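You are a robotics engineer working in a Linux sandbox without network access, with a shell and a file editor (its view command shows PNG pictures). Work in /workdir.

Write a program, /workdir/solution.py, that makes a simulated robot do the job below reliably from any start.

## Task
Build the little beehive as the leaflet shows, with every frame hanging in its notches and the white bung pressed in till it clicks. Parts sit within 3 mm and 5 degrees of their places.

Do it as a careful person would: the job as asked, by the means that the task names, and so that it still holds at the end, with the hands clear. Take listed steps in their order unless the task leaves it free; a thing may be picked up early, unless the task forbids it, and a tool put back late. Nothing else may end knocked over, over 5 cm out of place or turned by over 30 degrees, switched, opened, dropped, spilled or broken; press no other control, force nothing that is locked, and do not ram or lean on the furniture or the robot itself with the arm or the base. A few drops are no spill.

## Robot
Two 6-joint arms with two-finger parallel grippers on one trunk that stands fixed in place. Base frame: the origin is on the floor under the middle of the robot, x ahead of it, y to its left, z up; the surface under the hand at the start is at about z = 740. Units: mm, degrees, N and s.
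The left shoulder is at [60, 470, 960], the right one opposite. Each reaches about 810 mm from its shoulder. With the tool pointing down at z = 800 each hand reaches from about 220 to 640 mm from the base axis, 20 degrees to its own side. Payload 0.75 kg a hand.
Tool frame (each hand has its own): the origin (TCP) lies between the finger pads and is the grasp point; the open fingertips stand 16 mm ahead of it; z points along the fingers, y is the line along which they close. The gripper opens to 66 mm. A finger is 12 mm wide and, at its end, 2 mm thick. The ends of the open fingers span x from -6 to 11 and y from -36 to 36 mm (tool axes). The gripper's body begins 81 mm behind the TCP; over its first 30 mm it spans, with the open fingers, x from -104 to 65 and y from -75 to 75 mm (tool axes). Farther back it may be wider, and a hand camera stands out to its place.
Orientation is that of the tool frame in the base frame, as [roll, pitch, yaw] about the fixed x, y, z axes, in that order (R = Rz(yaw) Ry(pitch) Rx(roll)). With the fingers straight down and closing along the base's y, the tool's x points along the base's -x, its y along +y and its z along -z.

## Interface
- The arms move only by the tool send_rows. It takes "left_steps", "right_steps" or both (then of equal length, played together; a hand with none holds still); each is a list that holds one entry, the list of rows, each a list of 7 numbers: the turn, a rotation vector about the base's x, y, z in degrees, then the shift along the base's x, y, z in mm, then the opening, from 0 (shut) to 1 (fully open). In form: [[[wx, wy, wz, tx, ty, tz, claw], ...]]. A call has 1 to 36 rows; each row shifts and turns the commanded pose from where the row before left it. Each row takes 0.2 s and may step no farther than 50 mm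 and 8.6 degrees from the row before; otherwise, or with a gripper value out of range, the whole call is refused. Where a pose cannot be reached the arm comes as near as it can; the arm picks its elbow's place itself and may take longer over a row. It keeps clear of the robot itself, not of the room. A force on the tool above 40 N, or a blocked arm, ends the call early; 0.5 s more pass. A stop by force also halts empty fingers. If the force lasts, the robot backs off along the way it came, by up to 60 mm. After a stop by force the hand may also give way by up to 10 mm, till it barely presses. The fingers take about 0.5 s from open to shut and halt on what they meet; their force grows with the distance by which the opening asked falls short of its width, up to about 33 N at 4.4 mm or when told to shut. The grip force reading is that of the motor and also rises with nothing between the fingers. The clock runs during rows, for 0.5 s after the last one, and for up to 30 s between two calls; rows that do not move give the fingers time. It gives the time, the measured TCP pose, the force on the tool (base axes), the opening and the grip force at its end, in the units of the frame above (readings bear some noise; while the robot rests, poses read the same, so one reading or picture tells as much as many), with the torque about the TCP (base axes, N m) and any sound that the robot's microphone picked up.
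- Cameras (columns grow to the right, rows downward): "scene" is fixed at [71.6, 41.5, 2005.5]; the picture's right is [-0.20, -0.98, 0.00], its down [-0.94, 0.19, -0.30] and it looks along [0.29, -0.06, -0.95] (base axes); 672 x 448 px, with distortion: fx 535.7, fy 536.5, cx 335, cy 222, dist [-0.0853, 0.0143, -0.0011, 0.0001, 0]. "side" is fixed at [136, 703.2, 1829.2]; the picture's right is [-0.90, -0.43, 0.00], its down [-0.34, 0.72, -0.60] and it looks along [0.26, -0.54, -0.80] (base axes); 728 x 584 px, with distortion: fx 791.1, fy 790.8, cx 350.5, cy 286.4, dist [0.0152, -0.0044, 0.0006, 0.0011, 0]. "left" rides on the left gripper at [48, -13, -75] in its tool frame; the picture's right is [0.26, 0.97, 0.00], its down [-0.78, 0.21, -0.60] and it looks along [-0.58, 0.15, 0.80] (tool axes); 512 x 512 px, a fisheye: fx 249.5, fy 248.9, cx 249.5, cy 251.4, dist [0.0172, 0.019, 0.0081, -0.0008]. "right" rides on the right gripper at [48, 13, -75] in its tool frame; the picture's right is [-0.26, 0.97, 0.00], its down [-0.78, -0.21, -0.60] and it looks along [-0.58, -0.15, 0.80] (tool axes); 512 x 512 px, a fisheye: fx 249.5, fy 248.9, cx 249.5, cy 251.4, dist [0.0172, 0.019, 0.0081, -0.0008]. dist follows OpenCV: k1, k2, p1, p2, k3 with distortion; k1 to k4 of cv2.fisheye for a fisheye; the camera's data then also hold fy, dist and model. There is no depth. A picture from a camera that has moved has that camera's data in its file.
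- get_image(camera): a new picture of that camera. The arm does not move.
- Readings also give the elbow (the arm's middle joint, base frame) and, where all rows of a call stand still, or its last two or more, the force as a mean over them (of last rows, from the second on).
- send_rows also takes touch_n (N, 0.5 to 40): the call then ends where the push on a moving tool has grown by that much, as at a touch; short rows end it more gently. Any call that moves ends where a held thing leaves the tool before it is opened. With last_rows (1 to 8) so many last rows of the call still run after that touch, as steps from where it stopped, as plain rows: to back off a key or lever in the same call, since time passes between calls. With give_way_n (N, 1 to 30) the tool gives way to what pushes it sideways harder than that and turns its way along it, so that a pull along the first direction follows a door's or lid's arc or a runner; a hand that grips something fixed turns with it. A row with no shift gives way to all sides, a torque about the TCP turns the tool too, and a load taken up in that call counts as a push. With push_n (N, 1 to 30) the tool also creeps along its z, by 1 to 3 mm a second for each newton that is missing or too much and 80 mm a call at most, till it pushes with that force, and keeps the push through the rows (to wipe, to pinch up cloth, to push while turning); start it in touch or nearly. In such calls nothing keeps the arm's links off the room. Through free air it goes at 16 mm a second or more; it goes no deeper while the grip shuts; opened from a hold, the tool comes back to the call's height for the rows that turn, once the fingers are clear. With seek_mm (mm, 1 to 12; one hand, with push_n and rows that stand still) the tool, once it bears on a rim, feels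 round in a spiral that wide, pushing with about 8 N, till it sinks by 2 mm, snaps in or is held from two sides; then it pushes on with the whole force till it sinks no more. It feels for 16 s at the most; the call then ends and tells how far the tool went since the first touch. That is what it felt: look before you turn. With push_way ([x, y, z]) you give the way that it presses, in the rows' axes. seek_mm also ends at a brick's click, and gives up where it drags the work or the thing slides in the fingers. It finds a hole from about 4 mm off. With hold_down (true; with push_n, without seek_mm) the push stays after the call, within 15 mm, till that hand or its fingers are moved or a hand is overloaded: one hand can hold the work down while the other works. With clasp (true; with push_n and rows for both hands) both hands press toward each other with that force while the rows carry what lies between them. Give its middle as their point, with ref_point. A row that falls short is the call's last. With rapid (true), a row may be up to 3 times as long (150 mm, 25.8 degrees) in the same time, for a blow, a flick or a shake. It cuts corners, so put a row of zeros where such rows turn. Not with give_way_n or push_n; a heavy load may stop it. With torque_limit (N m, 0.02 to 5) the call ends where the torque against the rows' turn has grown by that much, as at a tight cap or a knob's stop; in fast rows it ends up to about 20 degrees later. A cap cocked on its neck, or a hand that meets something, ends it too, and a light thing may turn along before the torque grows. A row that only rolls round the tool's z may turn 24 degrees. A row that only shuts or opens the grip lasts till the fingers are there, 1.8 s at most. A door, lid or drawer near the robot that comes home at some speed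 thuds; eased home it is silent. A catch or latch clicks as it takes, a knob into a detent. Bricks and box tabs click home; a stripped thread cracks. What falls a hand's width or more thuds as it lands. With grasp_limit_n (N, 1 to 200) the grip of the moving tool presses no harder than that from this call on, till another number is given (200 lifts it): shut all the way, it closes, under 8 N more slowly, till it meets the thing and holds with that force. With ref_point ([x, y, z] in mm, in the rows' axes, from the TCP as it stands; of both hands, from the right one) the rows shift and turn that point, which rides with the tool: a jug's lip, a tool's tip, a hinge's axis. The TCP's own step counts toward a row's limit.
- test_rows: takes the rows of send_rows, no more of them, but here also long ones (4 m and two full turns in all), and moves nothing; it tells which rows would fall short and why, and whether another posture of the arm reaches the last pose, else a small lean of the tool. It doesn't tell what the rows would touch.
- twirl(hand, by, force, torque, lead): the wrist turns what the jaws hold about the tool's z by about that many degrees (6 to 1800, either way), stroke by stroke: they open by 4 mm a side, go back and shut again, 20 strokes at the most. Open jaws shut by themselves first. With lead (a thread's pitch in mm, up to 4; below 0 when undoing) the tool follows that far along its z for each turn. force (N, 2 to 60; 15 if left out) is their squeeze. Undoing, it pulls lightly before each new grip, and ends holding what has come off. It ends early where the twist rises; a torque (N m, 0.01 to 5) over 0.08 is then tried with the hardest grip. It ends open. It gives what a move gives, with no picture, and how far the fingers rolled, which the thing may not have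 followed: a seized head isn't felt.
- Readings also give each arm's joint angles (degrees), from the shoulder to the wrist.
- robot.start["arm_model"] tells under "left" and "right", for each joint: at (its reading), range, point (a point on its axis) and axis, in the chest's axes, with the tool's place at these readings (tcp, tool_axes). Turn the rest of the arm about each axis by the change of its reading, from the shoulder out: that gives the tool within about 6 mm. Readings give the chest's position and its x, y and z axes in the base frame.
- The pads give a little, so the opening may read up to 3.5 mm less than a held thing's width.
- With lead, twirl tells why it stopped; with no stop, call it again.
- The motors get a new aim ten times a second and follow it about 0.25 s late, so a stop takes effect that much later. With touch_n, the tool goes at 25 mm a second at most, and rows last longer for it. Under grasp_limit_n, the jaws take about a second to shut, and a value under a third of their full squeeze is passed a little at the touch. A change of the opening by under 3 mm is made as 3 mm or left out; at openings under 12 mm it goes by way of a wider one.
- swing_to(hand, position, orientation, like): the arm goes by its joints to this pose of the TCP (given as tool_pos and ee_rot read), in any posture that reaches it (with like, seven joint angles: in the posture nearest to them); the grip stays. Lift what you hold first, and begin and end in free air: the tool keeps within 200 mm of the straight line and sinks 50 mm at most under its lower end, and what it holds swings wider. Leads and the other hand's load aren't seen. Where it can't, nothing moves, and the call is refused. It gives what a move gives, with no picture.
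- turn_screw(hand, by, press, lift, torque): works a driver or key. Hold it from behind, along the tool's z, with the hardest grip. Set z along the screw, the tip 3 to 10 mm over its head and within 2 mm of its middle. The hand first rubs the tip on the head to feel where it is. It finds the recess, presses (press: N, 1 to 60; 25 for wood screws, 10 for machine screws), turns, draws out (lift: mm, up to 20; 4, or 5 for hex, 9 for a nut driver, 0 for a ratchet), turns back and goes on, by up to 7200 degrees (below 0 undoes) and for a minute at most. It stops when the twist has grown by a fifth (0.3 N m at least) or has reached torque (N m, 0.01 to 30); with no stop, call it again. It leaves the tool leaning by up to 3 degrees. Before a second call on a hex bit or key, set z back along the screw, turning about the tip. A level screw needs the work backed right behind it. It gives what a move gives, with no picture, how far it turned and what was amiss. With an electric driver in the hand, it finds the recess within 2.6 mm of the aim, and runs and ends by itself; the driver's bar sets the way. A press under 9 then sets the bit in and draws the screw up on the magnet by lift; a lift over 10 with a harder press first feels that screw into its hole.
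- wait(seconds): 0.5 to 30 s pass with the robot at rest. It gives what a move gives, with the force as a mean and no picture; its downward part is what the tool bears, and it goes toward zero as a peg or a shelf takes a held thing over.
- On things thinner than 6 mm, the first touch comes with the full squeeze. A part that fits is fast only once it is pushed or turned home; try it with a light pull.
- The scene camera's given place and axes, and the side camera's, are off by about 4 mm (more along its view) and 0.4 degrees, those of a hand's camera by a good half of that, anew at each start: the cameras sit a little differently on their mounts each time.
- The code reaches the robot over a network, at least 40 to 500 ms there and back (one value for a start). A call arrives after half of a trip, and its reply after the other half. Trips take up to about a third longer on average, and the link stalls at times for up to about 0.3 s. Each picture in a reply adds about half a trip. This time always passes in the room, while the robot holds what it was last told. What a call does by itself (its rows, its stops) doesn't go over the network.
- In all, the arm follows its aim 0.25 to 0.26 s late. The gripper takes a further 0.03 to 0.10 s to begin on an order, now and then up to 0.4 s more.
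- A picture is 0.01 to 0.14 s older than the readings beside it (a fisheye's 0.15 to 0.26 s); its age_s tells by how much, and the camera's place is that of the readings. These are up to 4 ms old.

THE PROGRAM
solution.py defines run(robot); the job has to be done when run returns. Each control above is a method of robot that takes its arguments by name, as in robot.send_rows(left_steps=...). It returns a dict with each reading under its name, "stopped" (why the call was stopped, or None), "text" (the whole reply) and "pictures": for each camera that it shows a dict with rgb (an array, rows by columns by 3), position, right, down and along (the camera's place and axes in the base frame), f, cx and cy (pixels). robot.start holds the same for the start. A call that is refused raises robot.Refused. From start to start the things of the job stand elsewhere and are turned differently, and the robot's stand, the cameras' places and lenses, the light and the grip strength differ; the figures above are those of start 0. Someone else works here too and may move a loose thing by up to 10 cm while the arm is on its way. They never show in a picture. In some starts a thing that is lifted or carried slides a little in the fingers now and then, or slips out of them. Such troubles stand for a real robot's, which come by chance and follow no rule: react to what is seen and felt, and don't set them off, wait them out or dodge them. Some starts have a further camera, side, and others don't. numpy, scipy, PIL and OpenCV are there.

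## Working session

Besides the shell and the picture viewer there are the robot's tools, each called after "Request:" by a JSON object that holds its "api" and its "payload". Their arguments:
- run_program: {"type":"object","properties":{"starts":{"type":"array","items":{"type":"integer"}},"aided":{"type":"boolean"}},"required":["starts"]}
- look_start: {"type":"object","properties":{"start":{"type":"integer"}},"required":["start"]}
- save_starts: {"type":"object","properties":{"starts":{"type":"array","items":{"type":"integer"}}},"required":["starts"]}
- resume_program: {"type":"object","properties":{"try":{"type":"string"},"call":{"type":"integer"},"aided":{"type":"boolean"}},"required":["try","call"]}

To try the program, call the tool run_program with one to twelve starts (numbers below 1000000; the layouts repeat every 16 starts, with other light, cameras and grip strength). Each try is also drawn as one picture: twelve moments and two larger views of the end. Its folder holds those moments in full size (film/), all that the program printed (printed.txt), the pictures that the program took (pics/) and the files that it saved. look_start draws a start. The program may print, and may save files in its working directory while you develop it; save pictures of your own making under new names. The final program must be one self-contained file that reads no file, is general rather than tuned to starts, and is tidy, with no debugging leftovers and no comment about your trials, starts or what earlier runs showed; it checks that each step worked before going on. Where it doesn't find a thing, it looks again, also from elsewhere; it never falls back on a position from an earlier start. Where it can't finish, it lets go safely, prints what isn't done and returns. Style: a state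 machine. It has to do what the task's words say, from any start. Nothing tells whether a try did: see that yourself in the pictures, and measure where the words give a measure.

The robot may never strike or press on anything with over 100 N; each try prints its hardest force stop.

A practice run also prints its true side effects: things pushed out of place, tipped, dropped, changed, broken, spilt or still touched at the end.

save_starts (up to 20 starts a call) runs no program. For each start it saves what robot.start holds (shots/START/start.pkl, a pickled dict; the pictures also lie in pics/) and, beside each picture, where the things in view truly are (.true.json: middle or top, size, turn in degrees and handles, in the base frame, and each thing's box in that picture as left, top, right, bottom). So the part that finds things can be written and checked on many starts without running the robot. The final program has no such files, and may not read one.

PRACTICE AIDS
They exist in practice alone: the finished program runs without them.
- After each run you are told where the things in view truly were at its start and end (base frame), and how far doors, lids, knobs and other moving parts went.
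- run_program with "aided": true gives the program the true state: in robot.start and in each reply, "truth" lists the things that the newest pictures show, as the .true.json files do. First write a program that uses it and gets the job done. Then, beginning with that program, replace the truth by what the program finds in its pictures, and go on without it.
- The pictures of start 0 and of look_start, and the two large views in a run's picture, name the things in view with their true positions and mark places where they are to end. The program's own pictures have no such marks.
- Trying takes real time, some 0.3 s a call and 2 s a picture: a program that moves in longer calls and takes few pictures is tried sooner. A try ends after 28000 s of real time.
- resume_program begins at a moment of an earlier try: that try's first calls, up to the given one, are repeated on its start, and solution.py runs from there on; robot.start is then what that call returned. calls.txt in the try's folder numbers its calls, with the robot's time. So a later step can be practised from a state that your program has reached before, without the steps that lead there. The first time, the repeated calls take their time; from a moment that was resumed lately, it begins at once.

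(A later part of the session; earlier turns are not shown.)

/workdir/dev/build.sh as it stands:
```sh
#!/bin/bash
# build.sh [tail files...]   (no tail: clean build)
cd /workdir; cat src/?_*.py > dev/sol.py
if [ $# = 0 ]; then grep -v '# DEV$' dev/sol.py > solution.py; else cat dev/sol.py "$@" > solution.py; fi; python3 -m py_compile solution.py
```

```bash
cd /workdir; cat src/k_job.py
```

```text
# ---------------------------------------------------------------------------------------------------- the job

MEETING_ROOM = (300, -100, TABLE_Z + 250), (520, 100, TABLE_Z + 480)


def effort_aloft(arm, tools):
    """The cost of a hand's being at these poses and drawing back from them, clear of all and on its own side."""
    poses = np.array([tools, tools @ at(z=-2 * HOVER)])
    least = (poses[..., :3, :3] @ shape_of('hand').corners.T + poses[..., :3, 3:]).min((0, 3))
    aside = (tools @ at(z=-HAND))[:, 1, 3] * np.sign(SHOULDER[arm.side][1])
    clear = (least[:, 0] > shape_of('trunk').bounds[1, 0]) & (least[:, 2] > TABLE_Z + ABOVE_ALL) & (aside > 70)
    return np.where(clear, effort(arm.posture(poses)).max(0), np.inf)


class Job(Hands):
    """The state machine. Each state is a method that returns the next one."""
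    PATIENCE = 12

    def __init__(self, robot):
        super().__init__(robot)
        self.fitted, self.failures, self.truings = {}, collections.Counter(), collections.Counter()
        self.resume, self.setbacks, self.takes, self.carries, self.presses = self.survey, 0, 0, 0, 0
        self.looked_in = False
        self.routes = self.part = self.way = self.ways = self.seat = self.base = self.eyes = self.last_seen = None

    def run(self):
        state = self.survey
        while state:
            dev_state(self, state)  # DEV
            try:
                state = state()
            except (Setback, self.robot.Refused) as trouble:
                print('Setback:', trouble)
                dev_trouble(self, trouble)  # DEV
                self.setbacks += self.PATIENCE // 2 if isinstance(trouble, Lost) else 1
                state = self.recover if self.setbacks < 2 * self.PATIENCE else None
        missing = [seat.kind for seat in self.open_seats()]
        print('Not fitted: ' + ', '.join(missing) if missing else 'The hive is built.')

    def open_seats(self):
        return [seat for seat in LEAFLET if seat not in self.fitted]

    # ------------------------------------------------------------------------------------------------ deciding

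    def survey(self):
        """Finds everything from above."""
        for arm in self.arms:
            if not arm.camera.checked:
                picture = Picture(self.robot.start['pictures'][arm.side], arm.camera)
                arm.camera.checked = Sighting(picture, [arm.tool]).match_fingers(self.rng)
            arm.swing(arm.parked)
        for name in self.fixed_cameras:
            picture = self.picture(name)
            if name == 'scene':
                self.table = table_outline(picture)
            self.find(picture, [root for root in self.roots() if not root.found])
        return self.calibrate

    def calibrate(self):
        """Learns from near views how far the arms are from their readings, and confirms each thing."""
        unsure = [root for root in self.roots() if root.kind != 'leaflet']
        for arm in self.arms:
            marks, views = [root for root in self.roots() if root.found and root.kind not in ('leaflet', 'bung')], 0
            marks.sort(key=lambda root: (root is not self.hive) * apart(root.pose, arm.shoulder.pose)[0])
            for mark in marks:
                if views < 2:
                    self.inspect(arm, mark)
                    views += arm.calibrated
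                    unsure = [root for root in unsure if not views or root.shown < 60 or self.agreement(root) < 0.65]
            if not arm.calibrated:
                raise Lost(f"the {arm.side} hand's camera doesn't recognise the kit")
            self.review()
        for root in sorted(unsure, key=lambda root: (not root.found, root.pose[1, 3])):
            if root.shown < 60 or self.agreement(root) < 0.65:
                self.locate(root)
        return self.choose

    def review(self):
        """Finds again whatever is no longer where it was."""
        self.doubtful = [root for root in self.doubtful if not root.parent]
        if self.doubtful:
            self.park_both()
        picture = self.picture('scene')
        for root in self.roots():
            root.loosen(0.5 * ON_TABLE)
        self.match(picture)
        dev_match(self, picture)  # DEV
        gone = [root for root in self.roots()
                if root in self.doubtful or root.shown and self.agreement(root) < 0.3 and root.kind != 'leaflet']
        if gone:
            self.doubtful += [root for root in self.find(picture, gone, SHIFTED) if root not in self.doubtful]
        while self.doubtful and all(arm.calibrated for arm in self.arms):
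            self.locate(self.doubtful[-1])
            self.doubtful.pop()

    def steps_ahead(self):
        """The open seats in the leaflet's order, each with the handiest part that is left for it."""
        steps, taken = [], []
        for seat in self.open_seats():
            parts = [body for body in self.bodies
                     if body.kind == seat.kind and body not in (*self.fitted.values(), *taken)]
            taken.append(min(parts, key=lambda part: (part.root is not self.hive, part.local[1, 3], -part.local[0, 3])
                             if part.kind == 'side wall' else (part.root is not self.hive, -part.local[0, 3])))
            steps.append(Step(self.arms, seat, taken[-1], self.obstacles(self.hive, *taken), self.failures))
        return steps

    def table_map(self, *without):
        return TableMap(placed(self.besides(*without)), self.table)

    def way_to_true(self, seat, part):
        """How the very fingertips get at a fitted part that has crept too far across the open hive; else None."""
        x, y = (part.local - seat.poses[0])[:2, 3]
        crept = part.kind in LOOSE and abs(y) > 1.3 and np.hypot(x, y) > 1.9 + 0.2 * self.truings[part]
        if not crept or self.truings[part] > 2 or self.body('crown board').parent:
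            return None
        place = min(seat.poses, key=lambda T: apart(T, part.local)[1])
        grips = [Grip(at(z=5.5) @ grip.tool, grip.width, grip.cost) for grip in grips_of(part.kind)]
        ways = [Way(arm, grip, pick, place, seat.least_slide, grip.cost + pick.cost)
                for arm in self.arms for grip, pick in direct_picks(arm, part, grips, self.obstacles(part), gap=6)]
        return min(ways, key=lambda way: way.cost, default=None)

    def choose(self):
        """Plans where the hive must stand for each part, and picks what to do first."""
        self.resume = self.choose
        if not self.open_seats() or self.setbacks >= self.PATIENCE:
            return self.finish
        self.review()
        for self.seat, self.part in self.fitted.items():
            self.way, self.base = self.way_to_true(self.seat, self.part), self.hive
            if self.way:
                return self.true_up
        steps, stand = self.steps_ahead(), stand_of(self.hive.pose)
        self.part = steps[0].part
        if steps[0].too_far:
            return self.draw_near
        total, self.routes = HiveRoutes(self.table_map(self.hive), stand).plan(steps)
        small = [root for root in self.roots() if root.kind in ('feeder', 'bung')]
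        if small and total > 6:
            cheaper, routes = HiveRoutes(self.table_map(self.hive, *small), stand).plan(steps)
            if cheaper + 5 < total:
                self.routes = routes
                for self.part in small:
                    room = TableMap(placed([self.part]), WHOLE_AREA).room(routes[0], HiveRoutes.HALF)
                    if len(routes[0]) > 1 and room.min() < 6:
                        return self.set_aside
        dev_plan(self, total, steps)  # DEV
        if len(self.routes[0]) > 1:
            return self.slide_hive
        self.part, self.seat, self.base = steps[0].part, steps[0].seat, self.hive
        if self.part.kind == 'crown board' and not self.part.parent and not self.looked_in:
            return self.look_in
        return self.begin(steps[0].free_ways(self.hive.pose))

    def begin(self, ways):
        """Sets out on the first of some ways. If that has the part handed over, the others are kept in reserve.
        A part that the fingers miss again and again may not stand as it seems to."""
        self.way, self.takes, self.last_seen = next(ways, None), self.takes + 1, self.part.pose
        if self.takes % 4 == 0:
            return self.seek
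        if not self.way:
            return self.back_away
        if not self.way.pick.pinch:
            return self.take
        self.ways = [way for way in (self.way, *ways) if way.arm is self.way.arm]
        return self.pick_up

    # ------------------------------------------------------------------------------------------------ making room

    def slide_hive(self):
        self.setbacks, self.looked_in = self.setbacks + 0.5, False
        route = self.routes[0]
        route[1:-1] = (route[:-2] + 2 * route[1:-1] + route[2:]) / 4
        self.slide(self.hive, grips_of('floor'), np.array([hive_at(stand) for stand in route]))
        return self.choose

    def back_away(self):
        """Gives the hands room round a fallen part by sliding the hive away from it."""
        routes = HiveRoutes(self.table_map(self.hive), stand_of(self.hive.pose))
        room = TableMap(placed([self.part]), WHOLE_AREA).room(routes.stands, routes.HALF)
        _, self.routes = routes.cheapest([np.maximum(120 - room, 0) / 8])
        if len(self.routes[0]) == 1 or self.part.parent or not self.part.fallen:
            raise Lost(f'no hand can bring the {self.part.kind} to its place')
        return self.slide_hive

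    def draw_near(self):
        """Hooks a part that is too far away to be lifted, and draws it toward the arm."""
        part = self.part
        if part.fallen and part.kind in STANDS:
            return self.set_aside
        if part.parent or part.fallen:
            raise Lost(f'no hand can get hold of the {part.kind}')
        self.setbacks += 0.5
        toward = unit((self.nearest_arm(part.pose[:3, 3]).shoulder.pose - part.pose)[:2, 3])
        path = np.array([at(*distance * toward) @ part.pose for distance in range(0, 111, 10)])
        stands = np.c_[path[:, :2, 3], np.full(len(path), yaw_of(part.pose))]
        room = self.table_map(part).room(stands, part.shape.bounds[1, :2])
        self.slide(part, hooks_of(part.kind), path[:max(np.r_[room < min(room[0], 8), True].argmax(), 3)])
        return self.choose

    def set_aside(self):
        """Picks a handy spot, off all the hive's routes, for a part that is in their way or has to be stood up."""
        part, obstacles = self.part, self.obstacles(self.part)
        swept = [(self.hive.shape, hive_at(stand)) for stand in np.vstack(self.routes)]
        spots = np.array(list(itertools.product(range(230, 760, 15), range(-600, 500, 15), range(0, 360, 30))), float)
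        room = TableMap(placed(self.besides(part)) + swept, self.table).room(spots, part.shape.bounds[1, :2])
        roomiest = np.argsort(self.rng.random(len(room)) * 5 - np.minimum(room, 45))[:1500]
        places, room = np.array([at(x, y, TABLE_Z, yaw) for x, y, yaw in spots[roomiest]]), room[roomiest]
        options = []
        for arm in self.arms:
            efforts = [effort(arm.posture(places @ grip.tool)) for grip in grips_of(part.kind)]
            unhandy = 2 * np.minimum(efforts, 2).mean(0) + (30 / np.clip(room, 1, 60)) ** 2
            for grip, pick in picks_of(arm, self.other(arm), part, obstacles, self.failures).items():
                costs = unhandy + effort(arm.posture(places @ grip.tool))
                costs += grip.cost + pick.cost + self.failures[arm, grip]
                options += [Way(arm, grip, pick, places[i], 0, costs[i]) for i in np.argsort(costs)[:30]]
        self.seat, self.base = Seat(part.kind, np.eye(4), [0], [in_air(20, 3)]), None
        return self.begin(way for way in sorted(options, key=lambda way: way.cost)
                          if way.cost < 30 and way.grip.room(way.place, obstacles, 16) > 5)

    # ------------------------------------------------------------------------------------------------ fitting a part

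    def pick_up(self):
        """Lifts a fallen part with the other hand, by whatever bit of it can be pinched."""
        giver, part = self.other(self.way.arm), self.part
        self.grasp(giver, part, self.way.pick.pinch)
        self.resume = self.hold_out
        for height in (10, 25, 50):
            self.watch([giver], part, 3)
            giver.rise(height)
        return self.hold_out

    def hold_out(self):
        """Holds the part out between the arms, turned so that the fitting hand can take it by its handle."""
        taker, giver, part = self.way.arm, self.other(self.way.arm), self.part
        if not giver.holds():
            raise Setback(f'the {part.kind} has slipped out')
        self.watch([giver], part, 3)
        self.park(taker)
        spots = self.rng.uniform(*MEETING_ROOM, (6000, 3))
        turns = Rotation.from_quat(self.rng.normal(size=(len(spots), 4))).as_rotvec(degrees=True)
        poses = np.array(list(map(pose, spots, turns))) @ inverse(part.shape.centre)
        tightness = grips_beside(Grip(inverse(part.local), giver.grip.width), part.kind)
        holding, options = effort_aloft(giver, poses @ inverse(part.local)) - poses[:, 2, 2] / 4, []
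        for way in self.ways:
            costs = holding + effort_aloft(taker, poses @ way.grip.tool)
            costs += way.cost - way.pick.cost + tightness.get(way.grip, np.inf) + self.failures[taker, way.grip]
            options.append((costs.min(), way, poses[costs.argmin()]))
        cost, self.way, meeting = min(options, key=lambda option: option[0])
        if cost == np.inf:
            raise Lost(f'the {part.kind} is held so that it cannot be handed over')
        self.travel(giver, meeting @ inverse(part.local))
        self.post(taker, meeting @ self.way.grip.tool @ at(z=-2 * HOVER))
        if not self.watch([taker, giver], part, 3):
            raise Setback(f'the {part.kind} has shifted in the fingers')
        return self.take

    def take(self):
        arm, giver, part = self.way.arm, self.other(self.way.arm), self.part
        self.grasp(arm, part, self.way.grip, self.way.pick.lean)
        lift = part.lifted(part.pose, 22) @ inverse(part.pose)
        part.fallen, self.resume, self.takes, self.carries, self.presses = False, self.carry, 0, 0, 0
        if giver.load:
            giver.load, giver.way_out = None, -giver.tool.pose[:3, 2]
            self.let_go(giver)
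            self.park(giver)
        self.watch([arm], part, 2)
        arm.guide(part.local, lift @ part.pose)
        return self.carry

    def swivel(self):
        return turn_of(self.part.local @ self.way.grip.tool)[1]

    def is_badly_held(self):
        """Whether a part for the hive has slid or swivelled so far in the fingers that it must be taken anew."""
        if self.base is not self.hive:
            return False
        grip = Grip(inverse(self.part.local), self.way.grip.width)
        return (grip.room(self.aim(*self.stations()[-1]), self.obstacles(self.part), 0) < -4
                or abs(self.swivel()) > 10 and self.setbacks < self.PATIENCE / 2)

    def is_push_fit(self):
        return self.part.kind == 'bung' and self.base is self.hive

    def base_pose(self):
        """The pose of what the seat belongs to, shifted by the play of the parts that guide into it."""
        guides = [(part.local @ inverse(seat.poses[0]), seat)
                  for seat, part in self.fitted.items() if seat.kind == self.seat.guide]
        if not guides:
            return self.base.pose if self.base else np.eye(4)
        spots = np.array([self.seat.poses[0][:3, 3] + (0, seat.poses[0][1, 3], 0) for _, seat in guides])
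        shifts = np.array([apply(T, spot) for (T, _), spot in zip(guides, spots)]) - spots
        yaw = -np.degrees(shifts[:, 0] @ spots[:, 1] / (spots[:, 1] @ spots[:, 1] + 1e-9))
        return self.base.pose @ at(*(spots + shifts).mean(0)[:2], 0, yaw) @ at(*-spots.mean(0)[:2])

    def stations(self):
        """The way down for the part as it now lies in the hand, as far as the gripper has room."""
        arm, part, seat = self.way.arm, self.part, self.seat
        grip, base = Grip(inverse(part.local), self.way.grip.width), self.base_pose()
        slides = np.linspace(self.way.slide, max(seat.most_slide, self.way.slide), 5)
        roomy = (z for z in slides if grip.room(base @ at(z=z) @ self.way.place, self.obstacles(part), 4) > 0)
        slide = 4.5 if self.is_push_fit() else next(roomy, slides[-1])
        return min((seat.stations(self.way.place, slide, side) for side in (1, -1)),
                   key=lambda stations: max(strain(arm.posture(base @ T @ grip.tool)) for _, T in stations))

    def drooping(self, T, free):
        """A pose for the held part, with the swivel that it has in the fingers; in free air it is no lower for that."""
        pad, corners = inverse(self.part.local) @ PAD, self.part.shape.corners
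        swivelled = T @ pad @ turned(y=self.swivel()) @ inverse(pad)
        return at(z=free * (apply(T, corners)[:, 2].min() - apply(swivelled, corners)[:, 2].min())) @ swivelled

    def aim(self, station, T):
        """The part's pose at a station. It may droop over the table or the rack, which right it as it comes down."""
        T = self.base_pose() @ T
        return self.drooping(T, station.free) if self.base in (None, self.body('rack')) else T

    def post_eyes(self, tools):
        height, nearest = WATCHING.get(self.part.kind, (POST_TOP, 150)) if self.base is self.hive else (50, 180)
        spot = np.r_[(self.base_pose() @ self.way.place)[:2, 3], TABLE_Z + height]
        side = -self.hive.pose[:2, 0] if self.part.kind == 'gate' else (self.carries > 1) * self.rng.normal(size=2)
        self.eyes = self.post_watcher(self.way.arm, spot, tools, side, nearest)

    def carry(self):
        """Brings the part over its place, and the other hand's camera beside it."""
        arm, part = self.way.arm, self.part
        if not arm.holds():
            raise Setback(f'the {part.kind} has slipped out')
        self.carries += 1
        self.watch([arm], part, 2)
        if self.carries > 2 and self.base is self.hive or self.carries > 1 and self.is_badly_held():
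            return self.put_back
        tools = [self.aim(station, T) @ inverse(part.local) for station, T in self.stations()]
        self.travel(arm, arm.within_reach(at(z=10) @ tools[0]))
        self.post_eyes(tools)
        arm.tool.loosen(2 * arm.WOBBLE)
        self.hive.loosen(ON_TABLE)
        saved = self.belief.save()
        self.watch(self.eyes, part, 3, thorough=self.carries > 1)
        if self.base and self.base.shown > 50 and not self.sees(self.base):
            self.belief.restore(saved)
            for name in (self.eyes[0].side, *self.fixed_cameras):
                if self.find(self.picture(name), [self.base], SHIFTED):
                    break
            raise Setback(f'the {self.base.kind} is not where it was')
        return self.insert

    def insert(self):
        """Lowers the part from station to station; where it snags, it is lifted and lowered anew, but less deep."""
        arm, part = self.way.arm, self.part
        for attempt in range(4):
            if self.is_badly_held():
                raise Setback(f'the {part.kind} has shifted too far in the fingers')
            nudge = at(*self.rng.uniform(-0.7, 0.7, 2) * min(self.carries, 2) * (attempt + self.carries > 2))
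            if all(self.steer(self.eyes, lambda: self.aim(station, nudge @ T), station)
                   for station, T in self.stations()):
                if self.is_push_fit():
                    arm.push(part.local, self.base_pose() @ self.way.place)
                return self.release
            self.way = self.way._replace(slide=max(self.way.slide, min(self.way.slide + 5, self.seat.most_slide)))
        raise Setback(f'the {part.kind} does not go in')

    def look_in(self):
        """Before the hive is closed, measures from above whether a jolt has shifted any of the loose parts."""
        self.looked_in, doubts = True, [Doubt(self.hive, 4 * ON_TABLE)]
        for part in self.fitted.values():
            if part.kind in LOOSE:
                part.loosen(JOLT if part.kind == 'feeder' else 2 * CREEP)
                doubts.append(Doubt(part, JOLT / 2, [at(y=-2.5), at(y=2.5)]))
        for x, nearest in ((-30, 150), (HOLE_X, 170), (HOLE_X, 130)):
            spot = apply(self.hive.pose, (x, 0, WALL_TOP))
            arm = self.nearest_arm(spot)
            self.park(self.other(arm))
            self.post(arm, self.view_of(arm, spot, self.hive, nearest=nearest, slant=15))
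            self.look([arm], *doubts)
            dev_loose(self)  # DEV
        return self.choose

    def true_up(self):
        """Shifts a part that has crept back to the middle, without lifting it out."""
        arm, part = self.way.arm, self.part
        self.truings[part], self.looked_in = self.truings[part] + 1, False
        self.grasp(arm, part, self.way.grip)
        self.resume, self.carries = self.carry, 0
        del self.fitted[self.seat]
        self.post_eyes([arm.tool.pose])
        self.watch(self.eyes, part, 2)
        for station in [in_air(3, 0.8), Station(0, 1)][:1 if self.seat.least_slide else 2]:
            self.steer(self.eyes, lambda: self.aim(station, at(z=station.height) @ self.way.place), station)
        return self.release

    def put_back(self):
        """Heads for where the part came from, or for a like place that is free, so that it can be taken anew.
        Where the hand reaches none, the part is tried again as it is held."""
        arm, part, (base, home), rack = self.way.arm, self.part, self.part.home, self.body('rack')
        slots = [T for kind, T in STANDS[base.kind] if kind == part.kind
                 and all(apart(other.local, T)[0] > 20 for other in self.group(base))] if base else []
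        self.carries = 0
        for lean, slot in itertools.product((0, -6, 6) if base is rack else (0,), [home, *slots]):
            place = slot @ turned(x=lean)
            T = base.pose @ place if base else place
            T = self.drooping(T, False) if base in (None, rack) else T
            if strain(arm.posture(T @ inverse(part.local))) < 1.1:
                depth = base.shape.bounds[1, 2] - apply(slot, part.shape.bounds[0])[2] if base else 0
                approach = [in_air(depth + 16, 2), in_air(depth + 5, 0.8), Station(depth + 4, 2.5)]
                self.seat, self.base = Seat(part.kind, place, [0], approach), base
                self.way = self.way._replace(place=place, slide=1)
                break
        return self.carry

    def release(self):
        self.way.arm.load, self.resume, self.last_seen = None, self.check, self.part.pose
        self.part.hand_to(self.base)
        place = inverse(self.base.pose) @ self.base_pose() @ self.way.place if self.base else self.way.place
        try:
            self.let_go(self.way.arm)
        finally:
            self.part.put(self.base, place, play_of(self.part) if self.base else 2 * ON_TABLE)
        return self.check

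    def press(self):
        """Presses the bung home and flat with the shut fingertips."""
        arm, bung = self.way.arm, self.part
        self.presses += 1
        self.post(arm, arm.within_reach(at(z=HOVER) @ self.hive.pose @ self.way.place @ self.way.grip.tool))
        self.look([arm])
        top = pose(apply(bung.pose, (0, 0, bung.shape.bounds[1, 2])))
        tips = inverse(arm.tool.pose) @ pose(apply(arm.tool.pose, FINGERTIP + (4, 0, 0)))
        arm.open_to(0)
        arm.guide(tips, at(z=12) @ top)
        arm.guide(tips, at(z=3) @ top)
        arm.push(tips, at(z=-2) @ top, least=23)
        arm.relax()
        arm.rise(45)
        bung.loosen((1, 1, 3, 2, 2, 0))
        return self.check

    def doubt_about(self, part):
        """Where else a part may be that has left the hand: caught too high in the hive, or farther along its stand."""
        if part.parent is None:
            return Doubt(part, 6 * ON_TABLE)
        if part.parent is self.hive:
            return Doubt(part, 2.5 * play_of(part), [at(z=z) for z in (8, 18, 28, 38)])
        others = placed([body for body in self.besides(part) if body.parent is part.parent])
        shifts = [at(x) for x in sorted(range(-72, 73, 12), key=abs)]
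        free = [T for T in shifts if clearance(apply(part.pose @ T, skin(part.kind)), others) > 1]
        return Doubt(part, 4 * IN_STAND, free, enough=SURE_MATCH)

    def check(self):
        """Looks whether the part sits in its place now that the hand has left it."""
        part = self.part
        self.hive.loosen(ON_TABLE)
        for other in self.fitted.values():
            other.loosen(CREEP * (other.kind in LOOSE))
        self.way.arm.open_to(FULL_OPENING)
        best, needed = 0, (GOOD_MATCH + (SURE_MATCH if part.fallen else POOR_MATCH)) / 2
        if self.base in (self.hive, None):
            self.look(self.eyes, Doubt(self.hive, 4 * ON_TABLE), self.doubt_about(part))
            best = part.match
        for eye in self.arms:
            if best < max(needed, GOOD_MATCH):
                self.inspect(eye, part, -part.pose[:2, 1] if part.kind == 'gate' else (0, 0), [self.doubt_about(part)])
                best = max(best, part.match)
        part.fallen = best < needed
        if part.fallen:
            return self.seek
        distance, angle = apart(part.local, self.way.place)
        dev_check(self, part)  # DEV
        if self.is_push_fit() and distance < 8 and self.presses < (1 if self.way.arm.clicks else 3):
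            return self.press
        self.resume = self.choose
        if self.base is self.hive:
            clicked_in = self.is_push_fit() and self.way.arm.clicks
            if distance > (5 if clicked_in else 2.6) or angle > (7 if clicked_in else 4):
                raise Setback(f'the {part.kind} sits {distance:.1f} mm and {angle:.1f} degrees off')
            self.fitted[self.seat], self.setbacks = part, 0
            self.failures.clear()
        return self.choose

    # ------------------------------------------------------------------------------------------------ setbacks and end

    def recover(self):
        """Gets the hands into free air, and goes on from there."""
        for arm in self.arms:
            if arm.load:
                arm.open_to(0)
                if not arm.holds():
                    arm.load.hand_to(None)
                    arm.load, self.resume = None, self.follow_fall
            if arm.load:
                arm.rise(max(TABLE_Z + 160 - apply(arm.load.pose, arm.load.shape.corners)[:, 2].min(), 5))
            elif not self.is_parked(arm):
                self.let_go(arm)
            if not arm.command_known:
                arm.swing(arm.joints.reading)
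            arm.joints.loosen(ARM_DRIFT / 2)
        return self.resume if self.setbacks < self.PATIENCE else self.finish

    def follow_fall(self):
        """A part that left the hand right over its seat is looked for there, and any other first in its stand."""
        (base, place), self.last_seen = self.part.home, self.part.pose
        self.part.fallen = not self.base or norm((self.base.pose @ self.way.place - self.last_seen)[:2, 3]) > 20
        if not self.part.fallen:
            base, place = self.base, self.way.place
        if not base:
            return self.seek
        self.part.put(base, place, play_of(self.part))
        self.base, self.way = base, self.way._replace(place=place)
        self.eyes, self.resume = [self.way.arm], self.check
        return self.check

    def seek(self):
        """Searches the table for a part that has got away."""
        self.resume, self.part.fallen = self.seek, True
        self.part.put(None, self.last_seen, 5 * ON_TABLE)
        self.locate(self.part)
        return self.choose

    def finish(self):
        """Sets down whatever is still held, and takes the hands clear."""
        for arm in self.arms:
            if arm.load:
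                hand, obstacles = apply(arm.tool.pose, hand_skin(round(arm.width))), self.obstacles(arm.tool)
                points = np.vstack([apply(arm.load.pose, skin(arm.load.kind)), hand])
                arm.rise(next(z for z in itertools.count(0, -2) if clearance(points + (0, 0, z), obstacles) < 2))
                arm.load.hand_to(None)
                self.let_go(arm)
        self.park_both()
        return None


def run(robot):
    Job(robot).run()
```

```bash
cd /workdir/dev; export OMP_NUM_THREADS=1 OPENBLAS_NUM_THREADS=1; nproc; cat sim.py; cat ov5.py; cat tail.py
```

```text
1
"""kinematic dry run of the whole job: sim.py layouts..."""
import sys,os,pickle,time,multiprocessing as mp,traceback
sys.path[:0]=['/workdir','/workdir/dev'];os.makedirs('/tmp/sim',exist_ok=True);os.chdir('/workdir/dev')
import fit0
os.chdir('/tmp/sim')
import solution as S
from solution import *
os.chdir('/workdir/dev')
KIND={'side':'side wall','end':'end wall','entrance':'entrance wall','crown':'crown board'}
LEAF=[(741,-156,-8),(742,10,-4),(721,-3,4),(683,-54,9),(699,-123,-7),(718,-39,-1),(712,110,2),(804,-63,1),(732,-91,2),(749,89,9),(752,87,-6),(727,-57,16),(742,-120,12),(692,-24,1),(722,-50,1),(761,17,-2)]
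def seg(a,b,n=8): return np.linspace(a,b,n)
class Fake:
    class Refused(Exception): pass
    def __init__(s,n): s.start=pickle.load(open(f'../shots/{n%32}/start.pkl','rb'));s.r={k:v for k,v in s.start.items() if k!='pictures'};s.r['stopped']=None;s.r['text']='';s.C={};s.q={};s.n=0;s.t=0;s.truth=None;s.hits={}
    def out(s,h):
        T=pose(SHOULDER[h])@links(s.q[h])[-1];s.r[h+'_tool_pos']=T[:3,3];s.r[h+'_ee_rot']=Rotation.from_matrix(T[:3,:3]).as_euler('xyz',degrees=True);s.n+=1;return dict(s.r)
    def swing_to(s,hand,position,orientation,like):
        s.C[hand]=pose(position,Rotation.from_euler('xyz',orientation,degrees=True).as_rotvec(degrees=True));s.q[hand]=joints_for(inverse(pose(SHOULDER[hand]))@s.C[hand]);return s.out(hand)
    def send_rows(s,**kw):
        h='left' if 'left_steps' in kw else 'right';J=s.J;arm=[a for a in J.arms if a.side==h][0];rows=kw[h+'_steps'][0]
        B=J.besides(arm.tool);o=J.other(arm);OL=[pose(SHOULDER[o.side])@L for L in links(s.q[o.side])]
        for row in rows:
            p=s.C[h][:3,3]+row[3:6];s.C[h]=pose(turn=row[:3])@s.C[h];s.C[h][:3,3]=p;s.t+=.2
            od=joints_for(inverse(pose(SHOULDER[h]))@s.C[h]);dn,up=arm.leads(s.q[h])-arm.learnt-arm.drift;s.q[h]=np.clip(s.q[h],od-up,od-dn)
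            L=[pose(SHOULDER[h])@L for L in links(s.q[h])];P=apply(L[-1],hand_skin(round(max(arm.opening,arm.width))))
            hit=lambda k,c:s.hits.__setitem__(k,min(s.hits.get(k,99),round(c)))
            if clearance(P,placed(B),0)<-1:
                for b in B:
                    c=clearance(P,placed([b]),0)
                    if c<-1: hit(f'{s.state}:{J.part and J.part.kind}:hand-{b.kind}',c)
            d=norm(np.vstack([seg(L[2][:3,3],L[3][:3,3]),seg(L[3][:3,3],L[5][:3,3])[:5]])[:,None]-np.vstack([seg(OL[2][:3,3],OL[3][:3,3]),seg(OL[3][:3,3],OL[5][:3,3])[:5]]),axis=2).min()
            if d<130: hit(f'{s.state}:arms',d-130)
            c=clearance(P,[(shape_of('hand'),OL[-1])],15)
            if c<15: hit(f'{s.state}:{J.part and J.part.kind}:hands',c)
        w=rows[-1][6]*66;s.r[h+'_gripper_width']=w if w>0 else s.held;s.t+=.7
        s.r['heard']='snap' if s.state=='insert' else ''
        return s.out(h)
class Dry(Job):
    def picture(s,name):
        s.robot.pics+=1
        if s.resume==s.survey: return Picture(s.robot.start['pictures'][name],s.cameras[name])
    def match(s,p):
        for b in s.bodies: b.shown,b.match=100,.9
    def look(s,eyes,*a): s.robot.pics+=len(eyes);s.match(0);eyes[0].calibrated=True
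    def find(s,p,roots,within=0): s.match(0);return roots
    def shut_on(s,arm,body,grip): s.robot.held=grip.width-.5;Job.shut_on(s,arm,body,grip)
    def press(s): s.robot.held=0;return Job.press(s)
def job(n):
    t0=time.process_time();R=Fake(n);R.pics=0;S.REC[0]=R;S.LOG=open(f'/tmp/sim/{n}.txt','w');S.NTR[0]=0;J=R.J=Dry(R);out=[]
    for a in J.arms: a.camera.checked=True
    W=[(KIND.get(k,k),T) for k,T in fit0.world(fit0.truth(n%32))]
    for b in J.bodies:
        b.found=True
        if b.kind=='leaflet': b.local=at(*LEAF[n%16][:2],0,LEAF[n%16][2])@rest_pose(b)
        elif not b.parent: b.local=[T for k,T in W if k==b.kind][0]
    rng=np.random.default_rng(n)
    if n>=32:
        for i in range(1000):
            b=J.body(rng.choice(MOVE));T=at(*rng.uniform(-100,100,2)*.8)@b.pose@at(yaw=rng.uniform(-25,25));known=cv2.convexHull(np.vstack([outline(*t) for t in placed(J.besides())]))[:,0]
            if norm((T-b.pose)[:2,3])>50 and TableMap(placed(J.besides(b)),known).room(np.array([[*apply(T,b.shape.bounds.mean(0))[:2],yaw_of(T)]]),np.ptp(b.shape.bounds,axis=0)[:2]/2)[0]>12: out.append(f'[{b.kind} {(T-b.pose)[:2,3]}]');b.local=T;break
    def st(J,state):
        R.state=k=state.__name__;dev_state(J,state)
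        if k=='take': out.append('%s%s%.0f%s%s'%(J.part.kind[:3],J.way.arm.side[0].upper(),np.degrees(np.arccos(-J.way.grip.tool[2,2])),'/%d'%J.way.pick.lean if J.way.pick.lean else '','v%d'%J.way.slide if J.way.slide else ''))
        if k in('set_aside','draw_near'): out.append(k.upper())
        if k=='slide_hive': out.append('(%.0f,%.0f,%.0f)'%tuple(J.routes[0][-1]-J.routes[0][0]))
    def tr(J,t): out.append(f'<{R.state}: {t}>');dev_trouble(J,t)
    S.dev_match=lambda *a:0;S.dev_state=st;S.dev_trouble=tr;S.print=lambda *a,**k:print(*a,**k) if k else 0
    try: J.run()
    except RuntimeError: pass
    except Exception: out.append(traceback.format_exc()[-350:])
    return f"{n}: {len(J.fitted)} done t{R.t:.0f} cpu{time.process_time()-t0:.0f} "+' '.join(o for o in out if os.environ.get('V') or o[0] in '<[SD')+(f'\n     HITS {R.hits}' if R.hits else '')
MOVE=os.environ.get('MOVE','floor,feeder,bung,crown board,roof').split(',')
if __name__=='__main__':
    for r in mp.Pool(2).imap(job,[int(a) for a in sys.argv[1:]]): print(r,flush=True)
from sn import *
S.log=lambda *a:0;S.dev_plan=lambda *a:0
J=job('050_start296',int(sys.argv[1]),'take');f=J.body('feeder');J.looked_in=False;J.truings=collections.Counter();Job.review=lambda s:0
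J.hive.local=hive_at((520,66,-103));f.local=at(408,-117,756.6,-13)@turned(y=90)@inverse(f.shape.centre);f.fallen=True
for i in range(3):
    J.takes=0;s=J.choose();o=[s.__name__]
    while s.__name__ in('draw_near','set_aside','back_away'): s=s();o.append(s.__name__)
    print(o,J.way and (J.way.arm.side,J.way.cost),J.routes[0][-1])
    if s.__name__!='slide_hive': break
    J.hive.local=hive_at(J.routes[0][-1])

# ---- development aids
import pickle,time,os,traceback
LOG=open('log.txt','w');REC=[None]
np.set_printoptions(suppress=True,linewidth=200,precision=1,floatmode='fixed')
def log(*a): print('%d t%.0f'%(REC[0].n,REC[0].t),*[round(float(x),2) if isinstance(x,(float,np.floating)) else x for x in a],file=LOG,flush=True)
TRUE={'hive floor':('floor',(-20,0,69)),'notched side wall':('side wall',(0,0,50)),'end wall':('end wall',(0,0,50)),'entrance wall':('entrance wall',(0,-4,50)),'wax frame':('frame',(0,0,-42.5)),'queen excluder':('excluder',(0,0,-49)),'candy feeder':('feeder',(0,0,42)),'entrance gate':('gate',(0,-10,26)),'crown board':('crown board',(0,0,11)),'hive roof':('roof',(0,0,28)),'feed hole bung':('bung',(0,0,10)),'small parts block':('block',(0,0,13)),'slotted board':('rack',(0,0,10)),'frame cradle':('cradle',(0,0,51))}
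class Rec:
    def __init__(s,robot):
        s.robot=robot;s.start=robot.start;s.Refused=robot.Refused;s.n=0;s.t=0;s.truth=robot.start.get('truth');s.f=open('rec.pkl','wb');pickle.dump(('start',{},robot.start),s.f);REC[0]=s
    def __getattr__(s,name):
        def call(**kw):
            try: r=getattr(s.robot,name)(**kw)
            except s.Refused as e:
                log('REFUSED',name,e);pickle.dump((name,kw,str(e)),s.f);s.n+=1;raise
            s.n+=1;s.t=r.get('time',s.t);s.truth=r.get('truth',s.truth);pickle.dump((name,kw,r),s.f);s.f.flush()
            odd={k:v for k,v in r.items() if v and not k.startswith(('left_','right_','chest','left joints','right joints')) and k not in ('time','text','truth','pictures','stops so far')}
            if odd and odd!=s.__dict__.get('odd'): log('   >>',odd)
            s.odd=odd or s.__dict__.get('odd')
            return r
        return call
def true_poses(kind):
    return [(at(*t['centre'],t['yaw'])@pose(-np.array(TRUE[t['name']][1])),t) for t in REC[0].truth or [] if TRUE.get(t['name'],[0])[0]==kind]
def dev_true(body):
    c=true_poses(body.kind);h=true_poses('floor')
    if not c or not h: return ''
    T,t=min(c,key=lambda v:norm((v[0]-body.pose)[:3,3]))
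    if body.kind=='floor': return f"TRUE {t['centre']} {t['yaw']} tilt {t['tilt']}"
    m=TRUE[t['name']][1];return f"T-B {apply(inverse(h[0][0])@T,m)-apply(inverse(JOB[0].hive.pose)@body.pose,m)} tilt {t['tilt']}"
def tw(T): return np.r_[T[:3,3],turn_of(T)]
def dev_find(root,results):
    c=true_poses(root.kind) or [(T@inverse(L),t) for k,L in STANDS.get(root.kind,[])[-1:] for T,t in true_poses(k)]
    if c and results:
        d=tw(inverse(c[0][0])@max(results,key=lambda r:r[0])[1]@rest_pose(root));d[5]=0 if root.kind=='bung' else wrap(2*d[5])/2 if root.kind in('roof','feeder','crown board') else d[5]
        if norm(d[:2])>28 or abs(d[5])>14:
            log('BADFIND',root.kind,[round(float(r[0]),2) for r in results],d)
    return results
def dev_match(bench,*pictures):
    log('  look',' '.join(f'{k}{v.match:.1f}' for p in pictures for k,v in bench.cameras.items() if v is p.camera).replace('0.','.'),' '.join(f'{b.kind[:3]}{b.match:.1f}'.replace('0.','.') for b in bench.besides() if b.shown))
class Pk(pickle.Pickler):
    def persistent_id(s,o):
        if isinstance(o,type) and o.__name__ in globals() and globals()[o.__name__] is o: return ('class',o.__name__)
        if isinstance(o,Shape): return ('shape',[k for k in MODELS if shape_of(k) is o][0])
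        if isinstance(o,Seat) and o in LEAFLET: return ('seat',LEAFLET.index(o))
        if o is REC[0]: return ('robot',0)
def dev_snap(J,tag):
    f=f'{tag}{REC[0].n:04d}.pkl'
    if isinstance(REC[0],Rec) and not os.path.exists(f): Pk(open(f,'wb')).dump(J)
STOP=[14];NTR=[0]
JOB=[0]
def dev_state(J,state):
    JOB[0]=J;dev_snap(J,state.__name__)
    w=J.way
    log('==',state.__name__,J.part and J.part.kind,f'{w.arm.side} grip {w.grip.tool[:3,3]} tilt {np.degrees(np.arccos(-w.grip.tool[2,2])):.0f} lean {w.pick.lean} slide {w.slide} cost {w.cost:.1f}' if state.__name__=='take' else '')
def dev_trouble(J,t):
    log('TROUBLE',t);NTR[0]+=1
    if NTR[0]>=STOP[0]: raise RuntimeError('enough')
def dev_plan(J,total,steps): log('plan %.0f'%total,stand_of(J.hive.pose),' '.join('%s->(%.0f,%.0f,%.0f)'%(s.seat.kind[:3],*r[-1]) for s,r in zip(steps,J.routes) if len(r)>1))
def dev_steer(J,arm,goal):
    p=arm.load
    if p: log('  steer z%.0f'%(goal[2,3]-TABLE_Z-J.way.place[2,3]%TABLE_Z),'miss',tw(inverse(goal)@p.pose),'hand',tw(inverse(PAD)@p.local@J.way.grip.tool@PAD)[[0,2,4]],'Fz',arm.force[2],dev_true(p))
    else: log('  press',(arm.tool.pose@PAD-goal@PAD)[:3,3],arm.force,dev_true(J.part))
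def dev_slide(J,arm,body,grip,goal): log('  slide miss',tw(inverse(goal)@body.pose)[[0,1,5]],'grip',tw(inverse(body.pose@pose((grip.tool@PAD)[:3,3]))@arm.tool.pose@inverse(grip.tool)@pose((grip.tool@PAD)[:3,3])),'w',arm.width,'F',arm.force,'agree',J.agreement(body))
WEIGHS=[]
def dev_weigh(F,*a): WEIGHS.append(a)
def dev_trace(J,F,m):
    p=F.part;log('TRACE',p.kind,m,(p.pose@p.shape.centre)[:3,3],'z',p.pose[:3,2],'yaw %.0f tilt %.0f'%(yaw_of(p.pose),np.degrees(np.arccos(p.pose[2,2]))),[(t['centre'],t['yaw'],t['tilt']) for T,t in true_poses(p.kind) if t['tilt']>1 or p.kind!='frame'])
def dev_check(J,p): log('CHECK',p.kind,tw(inverse(J.way.place)@p.local),dev_true(p))
def dev_loose(J): log('LOOSE',*['%s%s%.1f'%(p.kind[:2],p.local[:2,3]-s.poses[0][:2,3],p.match) for s,p in J.fitted.items() if p.kind in LOOSE],dev_true(J.body('feeder')))
class Up(pickle.Unpickler):
    def persistent_load(s,p): return {'class':lambda n:globals()[n],'shape':shape_of,'seat':LEAFLET.__getitem__,'robot':lambda _:REC[0]}[p[0]](p[1])
def resumed(robot):
    import glob
    R=Rec(robot);t=robot.start.get('time',0)
    if not t and 'scene' in robot.start.get('pictures',{}) and 'left' in robot.start['pictures']: return Job(R)
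    key=lambda r:[np.round(p['position'],0).tolist() for p in r.get('pictures',{}).values()]
    f=open('/workdir/dev/resume.txt').read().split()[0]
    J=Up(open('/workdir/runs/'+f+'.pkl','rb')).load();R.n=int(f[-4:]);state=getattr(J,f.split('/')[1][:-4])
    log('RESUMED',f);exec(open('/workdir/dev/resume.txt').read().partition('\n')[2])
    orig=Job.survey
    def survey(s): Job.survey=orig;return state
    Job.survey=survey
    return J
def run(robot):
    try: resumed(robot).run()
    except Exception: log(traceback.format_exc())
    log('END cpu',time.process_time())
```

```bash
cd /workdir/dev; export OMP_NUM_THREADS=1 OPENBLAS_NUM_THREADS=1; ./build.sh dev/tail.py; time python3 sim.py 0 1 2 3 4 5 6 7 8 9 10 11 12 13 14 15
```

```text
0: 14 done t970 cpu55 SET_ASIDE
     HITS {'press:bung:hand-bung': -6}
1: 14 done t863 cpu45 DRAW_NEAR
     HITS {'press:bung:hand-bung': -7}
2: 14 done t1006 cpu72 SET_ASIDE DRAW_NEAR
     HITS {'press:bung:hand-bung': -6}
3: 14 done t796 cpu38 
     HITS {'press:bung:hand-bung': -7}
4: 14 done t853 cpu44 
     HITS {'press:bung:hand-bung': -7}
5: 14 done t914 cpu45 
     HITS {'press:bung:hand-bung': -6}
6: 14 done t869 cpu42 
     HITS {'press:bung:hand-bung': -6}
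7: 14 done t1028 cpu58 SET_ASIDE DRAW_NEAR
     HITS {'press:bung:hand-bung': -7}
8: 14 done t875 cpu45 
     HITS {'press:bung:hand-bung': -7}
9: 14 done t908 cpu39 DRAW_NEAR
     HITS {'press:bung:hand-bung': -7}
10: 14 done t838 cpu37 
     HITS {'press:bung:hand-bung': -6}
11: 14 done t893 cpu44 
     HITS {'press:bung:hand-bung': -7}
12: 14 done t972 cpu144 SET_ASIDE
     HITS {'press:bung:hand-bung': -7}
13: 14 done t860 cpu41 DRAW_NEAR
     HITS {'press:bung:hand-bung': -7}
14: 14 done t949 cpu48 SET_ASIDE
     HITS {'press:bung:hand-bung': -7}
15: 14 done t943 cpu67 
     HITS {'press:bung:hand-bung': -7}
real	7m43.943s
user	14m22.172s
sys	0m0.379s
```

```bash
cd /workdir; sed -n 1,90p src/g_grips.py; ls runs | tail -30
```

```text
# ---------------------------------------------------------------------------------------------------- seats and grips

# A stop on the way down: its height and tolerance, the part's shift and lean along the seat's x and across it,
# whether the part is in free air there, and how much too high it may stay.
Station = collections.namedtuple('Station', 'height within along across free spare',
                                 defaults=((0, 0), (0, 0), False, 0))


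class Seat:
    """A part's place: the poses that count, the stations on the way down to it, the least and the most height
    from which the part slides home by itself, how true it must be held there, and the kind of part whose play
    moves the place."""

    def __init__(self, kind, place, yaws, approach, slide=(0, 0), within=2.5, guide=None):
        self.kind, self.axes, self.poses = kind, place, [place @ turned(z=yaw) for yaw in yaws]
        self.approach, (self.least_slide, self.most_slide), self.within, self.guide = approach, slide, within, guide

    def stations(self, place, slide, side):
        """The stations down to where the part is let go, with its poses; if it leans, one side's corner leads."""
        def offset(s):
            return pose((side * s.along[0], s.across[0], s.height), (s.across[1], side * s.along[1], 0))

        last = Station(slide, self.within, free=self.least_slide > 0, spare=max(self.most_slide - slide - 4, 0))
        stations = [s for s in self.approach if s.height > slide + 4] + [last]
        return [(s, self.axes @ offset(s) @ inverse(self.axes) @ place) for s in stations]

    def hive(self):
        """What stands before this part goes in."""
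        earlier = LEAFLET[:LEAFLET.index(self)]
        return [(shape_of('floor'), np.eye(4))] + [(shape_of(seat.kind), seat.poses[0]) for seat in earlier]


def in_air(height, within, along=(0, 0), across=(0, 0)):
    return Station(height, within, along, across, free=True)


def corner_first(lean, foot=FLOOR_TOP):
    """One corner enters between the posts and is moved up to them, and the other corner follows."""
    rim = POST_TOP - foot
    return [in_air(rim + 14, 1.0, (-2.5, lean)), in_air(rim + 1.5, 1.8, (-2, lean)),
            in_air(rim - 0.5, 1.0, (0.6, lean)), Station(rim - 14, 2.5, (0.5, 0.6 * lean)),
            Station(rim - 38, 2.5), Station(rim - 81, 2.5)]


# The gate's foot is laid against the wall, and then it too goes into its rails corner first.
INTO_RAILS = [in_air(112, 3, across=(-9, 0)), in_air(62, 2, (-2, 8), (-5, 3)), in_air(44, 1.2, (-2, 8), (-0.5, 3)),
              Station(41, 2.5, (-2, 8), (1.5, 3)), Station(36.5, 2.5, (-2, 8), (1.5, 3)),
              Station(35, 2.5, (1.5, 8), (1.2, 3)), Station(26, 2.5, (0.8, 3), (0.6, 2), spare=2)]
# The feeder enters well clear of the posts, and comes down between them and the floor's ridge.
BEHIND_RIDGE = [in_air(140, 2, across=(-5.5, 0)), in_air(106, 1.2, across=(-5.5, 0)), in_air(70, 2, across=(-2.5, 0)),
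                in_air(11, 1.1)]
# The excluder's plate goes between the side walls corner first too; it leans round its top bar.
BETWEEN_WALLS = [in_air(112, 1.8, (7, 6)), in_air(88, 1.8, (8, 6)), in_air(87, 1.5, (11.7, 6)), in_air(70, 2, (4, 2)),
                 in_air(48, 2.5), in_air(13, 0.9)]
EITHER = (0, 180)
LEAFLET = [
    Seat('side wall', at(0, 62, FLOOR_TOP), [0], corner_first(3.5), slide=(0, 40)),
    Seat('side wall', at(0, -62, FLOOR_TOP), [0], corner_first(3.5), slide=(0, 40)),
    Seat('end wall', at(107, 0, FLOOR_TOP, -90), EITHER, corner_first(5.5), slide=(0, 40)),
    Seat('entrance wall', at(-107, 0, FLOOR_TOP, -90), [0], corner_first(5.5), slide=(0, 40)),
    Seat('gate', at(-114.5, 0, FLOOR_TOP, -90), [0], INTO_RAILS, slide=(0, 12), guide='entrance wall'),
    Seat('feeder', at(77.6, 0, FLOOR_TOP, -90), (90, 270), BEHIND_RIDGE, slide=(4, 4), within=0.9),
    Seat('excluder', at(EXCLUDER_NOTCH, 0, WALL_TOP, -90), (90, 270), BETWEEN_WALLS,
         slide=(0, 4), within=1.3, guide='side wall'),
    *(Seat('frame', at(x, 0, WALL_TOP), EITHER, [in_air(98, 1.8), in_air(50, 2.5), in_air(13, 0.9)],
           slide=(0, 4), within=1.3, guide='side wall') for x in FRAME_NOTCHES),
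    Seat('crown board', at(z=WALL_TOP), [0], corner_first(3, foot=WALL_TOP)),
    Seat('bung', at(HOLE_X, 0, WALL_TOP), range(0, 360, 30), [in_air(35, 2), in_air(10, 0.7)], guide='crown board'),
    Seat('roof', at(z=POST_TOP - 30), EITHER, [in_air(50, 3), in_air(36, 1.6), in_air(5, 1.2)]),
]
# The height at which the free hand's camera aims while a part goes in, and how near it may come.
WATCHING = {'gate': (50, 150), 'crown board': (110, 210), 'roof': (90, 270)}

# Ridges to take a thing by: middle of the top, yaw, width, places along it, depth of the tips, depth per cos(tilt).
HANDLES = {
    'side wall': [((0, 0, 100), 0, 10, range(-75, 76, 15), 20, 12)],
    'end wall': [((0, 0, 100), 0, 10, range(-40, 41, 10), 12, 12)],
    'entrance wall': [((0, 0, 100), 0, 10, range(-40, 41, 10), 12, 12)],
    'gate': [((0, -9, 51.5), 90, 24, [0], 10, 3)],
    'feeder': [((0, 0, 84), 0, 11, (-5, 0, 5, 8), 10, 3), ((15.5, 0, 84), 90, 2.6, (-20, 20), 12, 3),
               ((-15.5, 0, 84), 90, 2.6, (-20, 20), 12, 3)],
    'excluder': [((0, 0, 0), 90, 8, range(-40, 41, 10), 10.5, 3)],
    'frame': [((0, 0, 0), 90, 18, range(-40, 41, 10), 10, 2)],
    'crown board': [((0, 0, 21.6), 0, 16, range(-20, 21, 10), 13, 0)],
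    'bung': [((0, 0, 19.6), yaw, 30, [0], 9.5, 0) for yaw in range(0, 180, 30)],
    'roof': [((0, 0, 55), 0, 17, range(-20, 21, 5), 15.5, 0)],
    'floor': [((x, y, POST_TOP), yaw, 23.4, (-4, 4, 8, 12), 20, 3)
052_start20
052_start22
052_start24
052_start26
052_start27
053_start35
053_start36
053_start37
053_start38
053_start40
053_start42
053_start43
053_start47
054_start3
055_start3
056_start3
057_start301
057_start302
057_start303
057_start304
057_start305
057_start306
057_start307
057_start308
057_start309
057_start310
057_start311
057_start312
058_start26
059_start26
```

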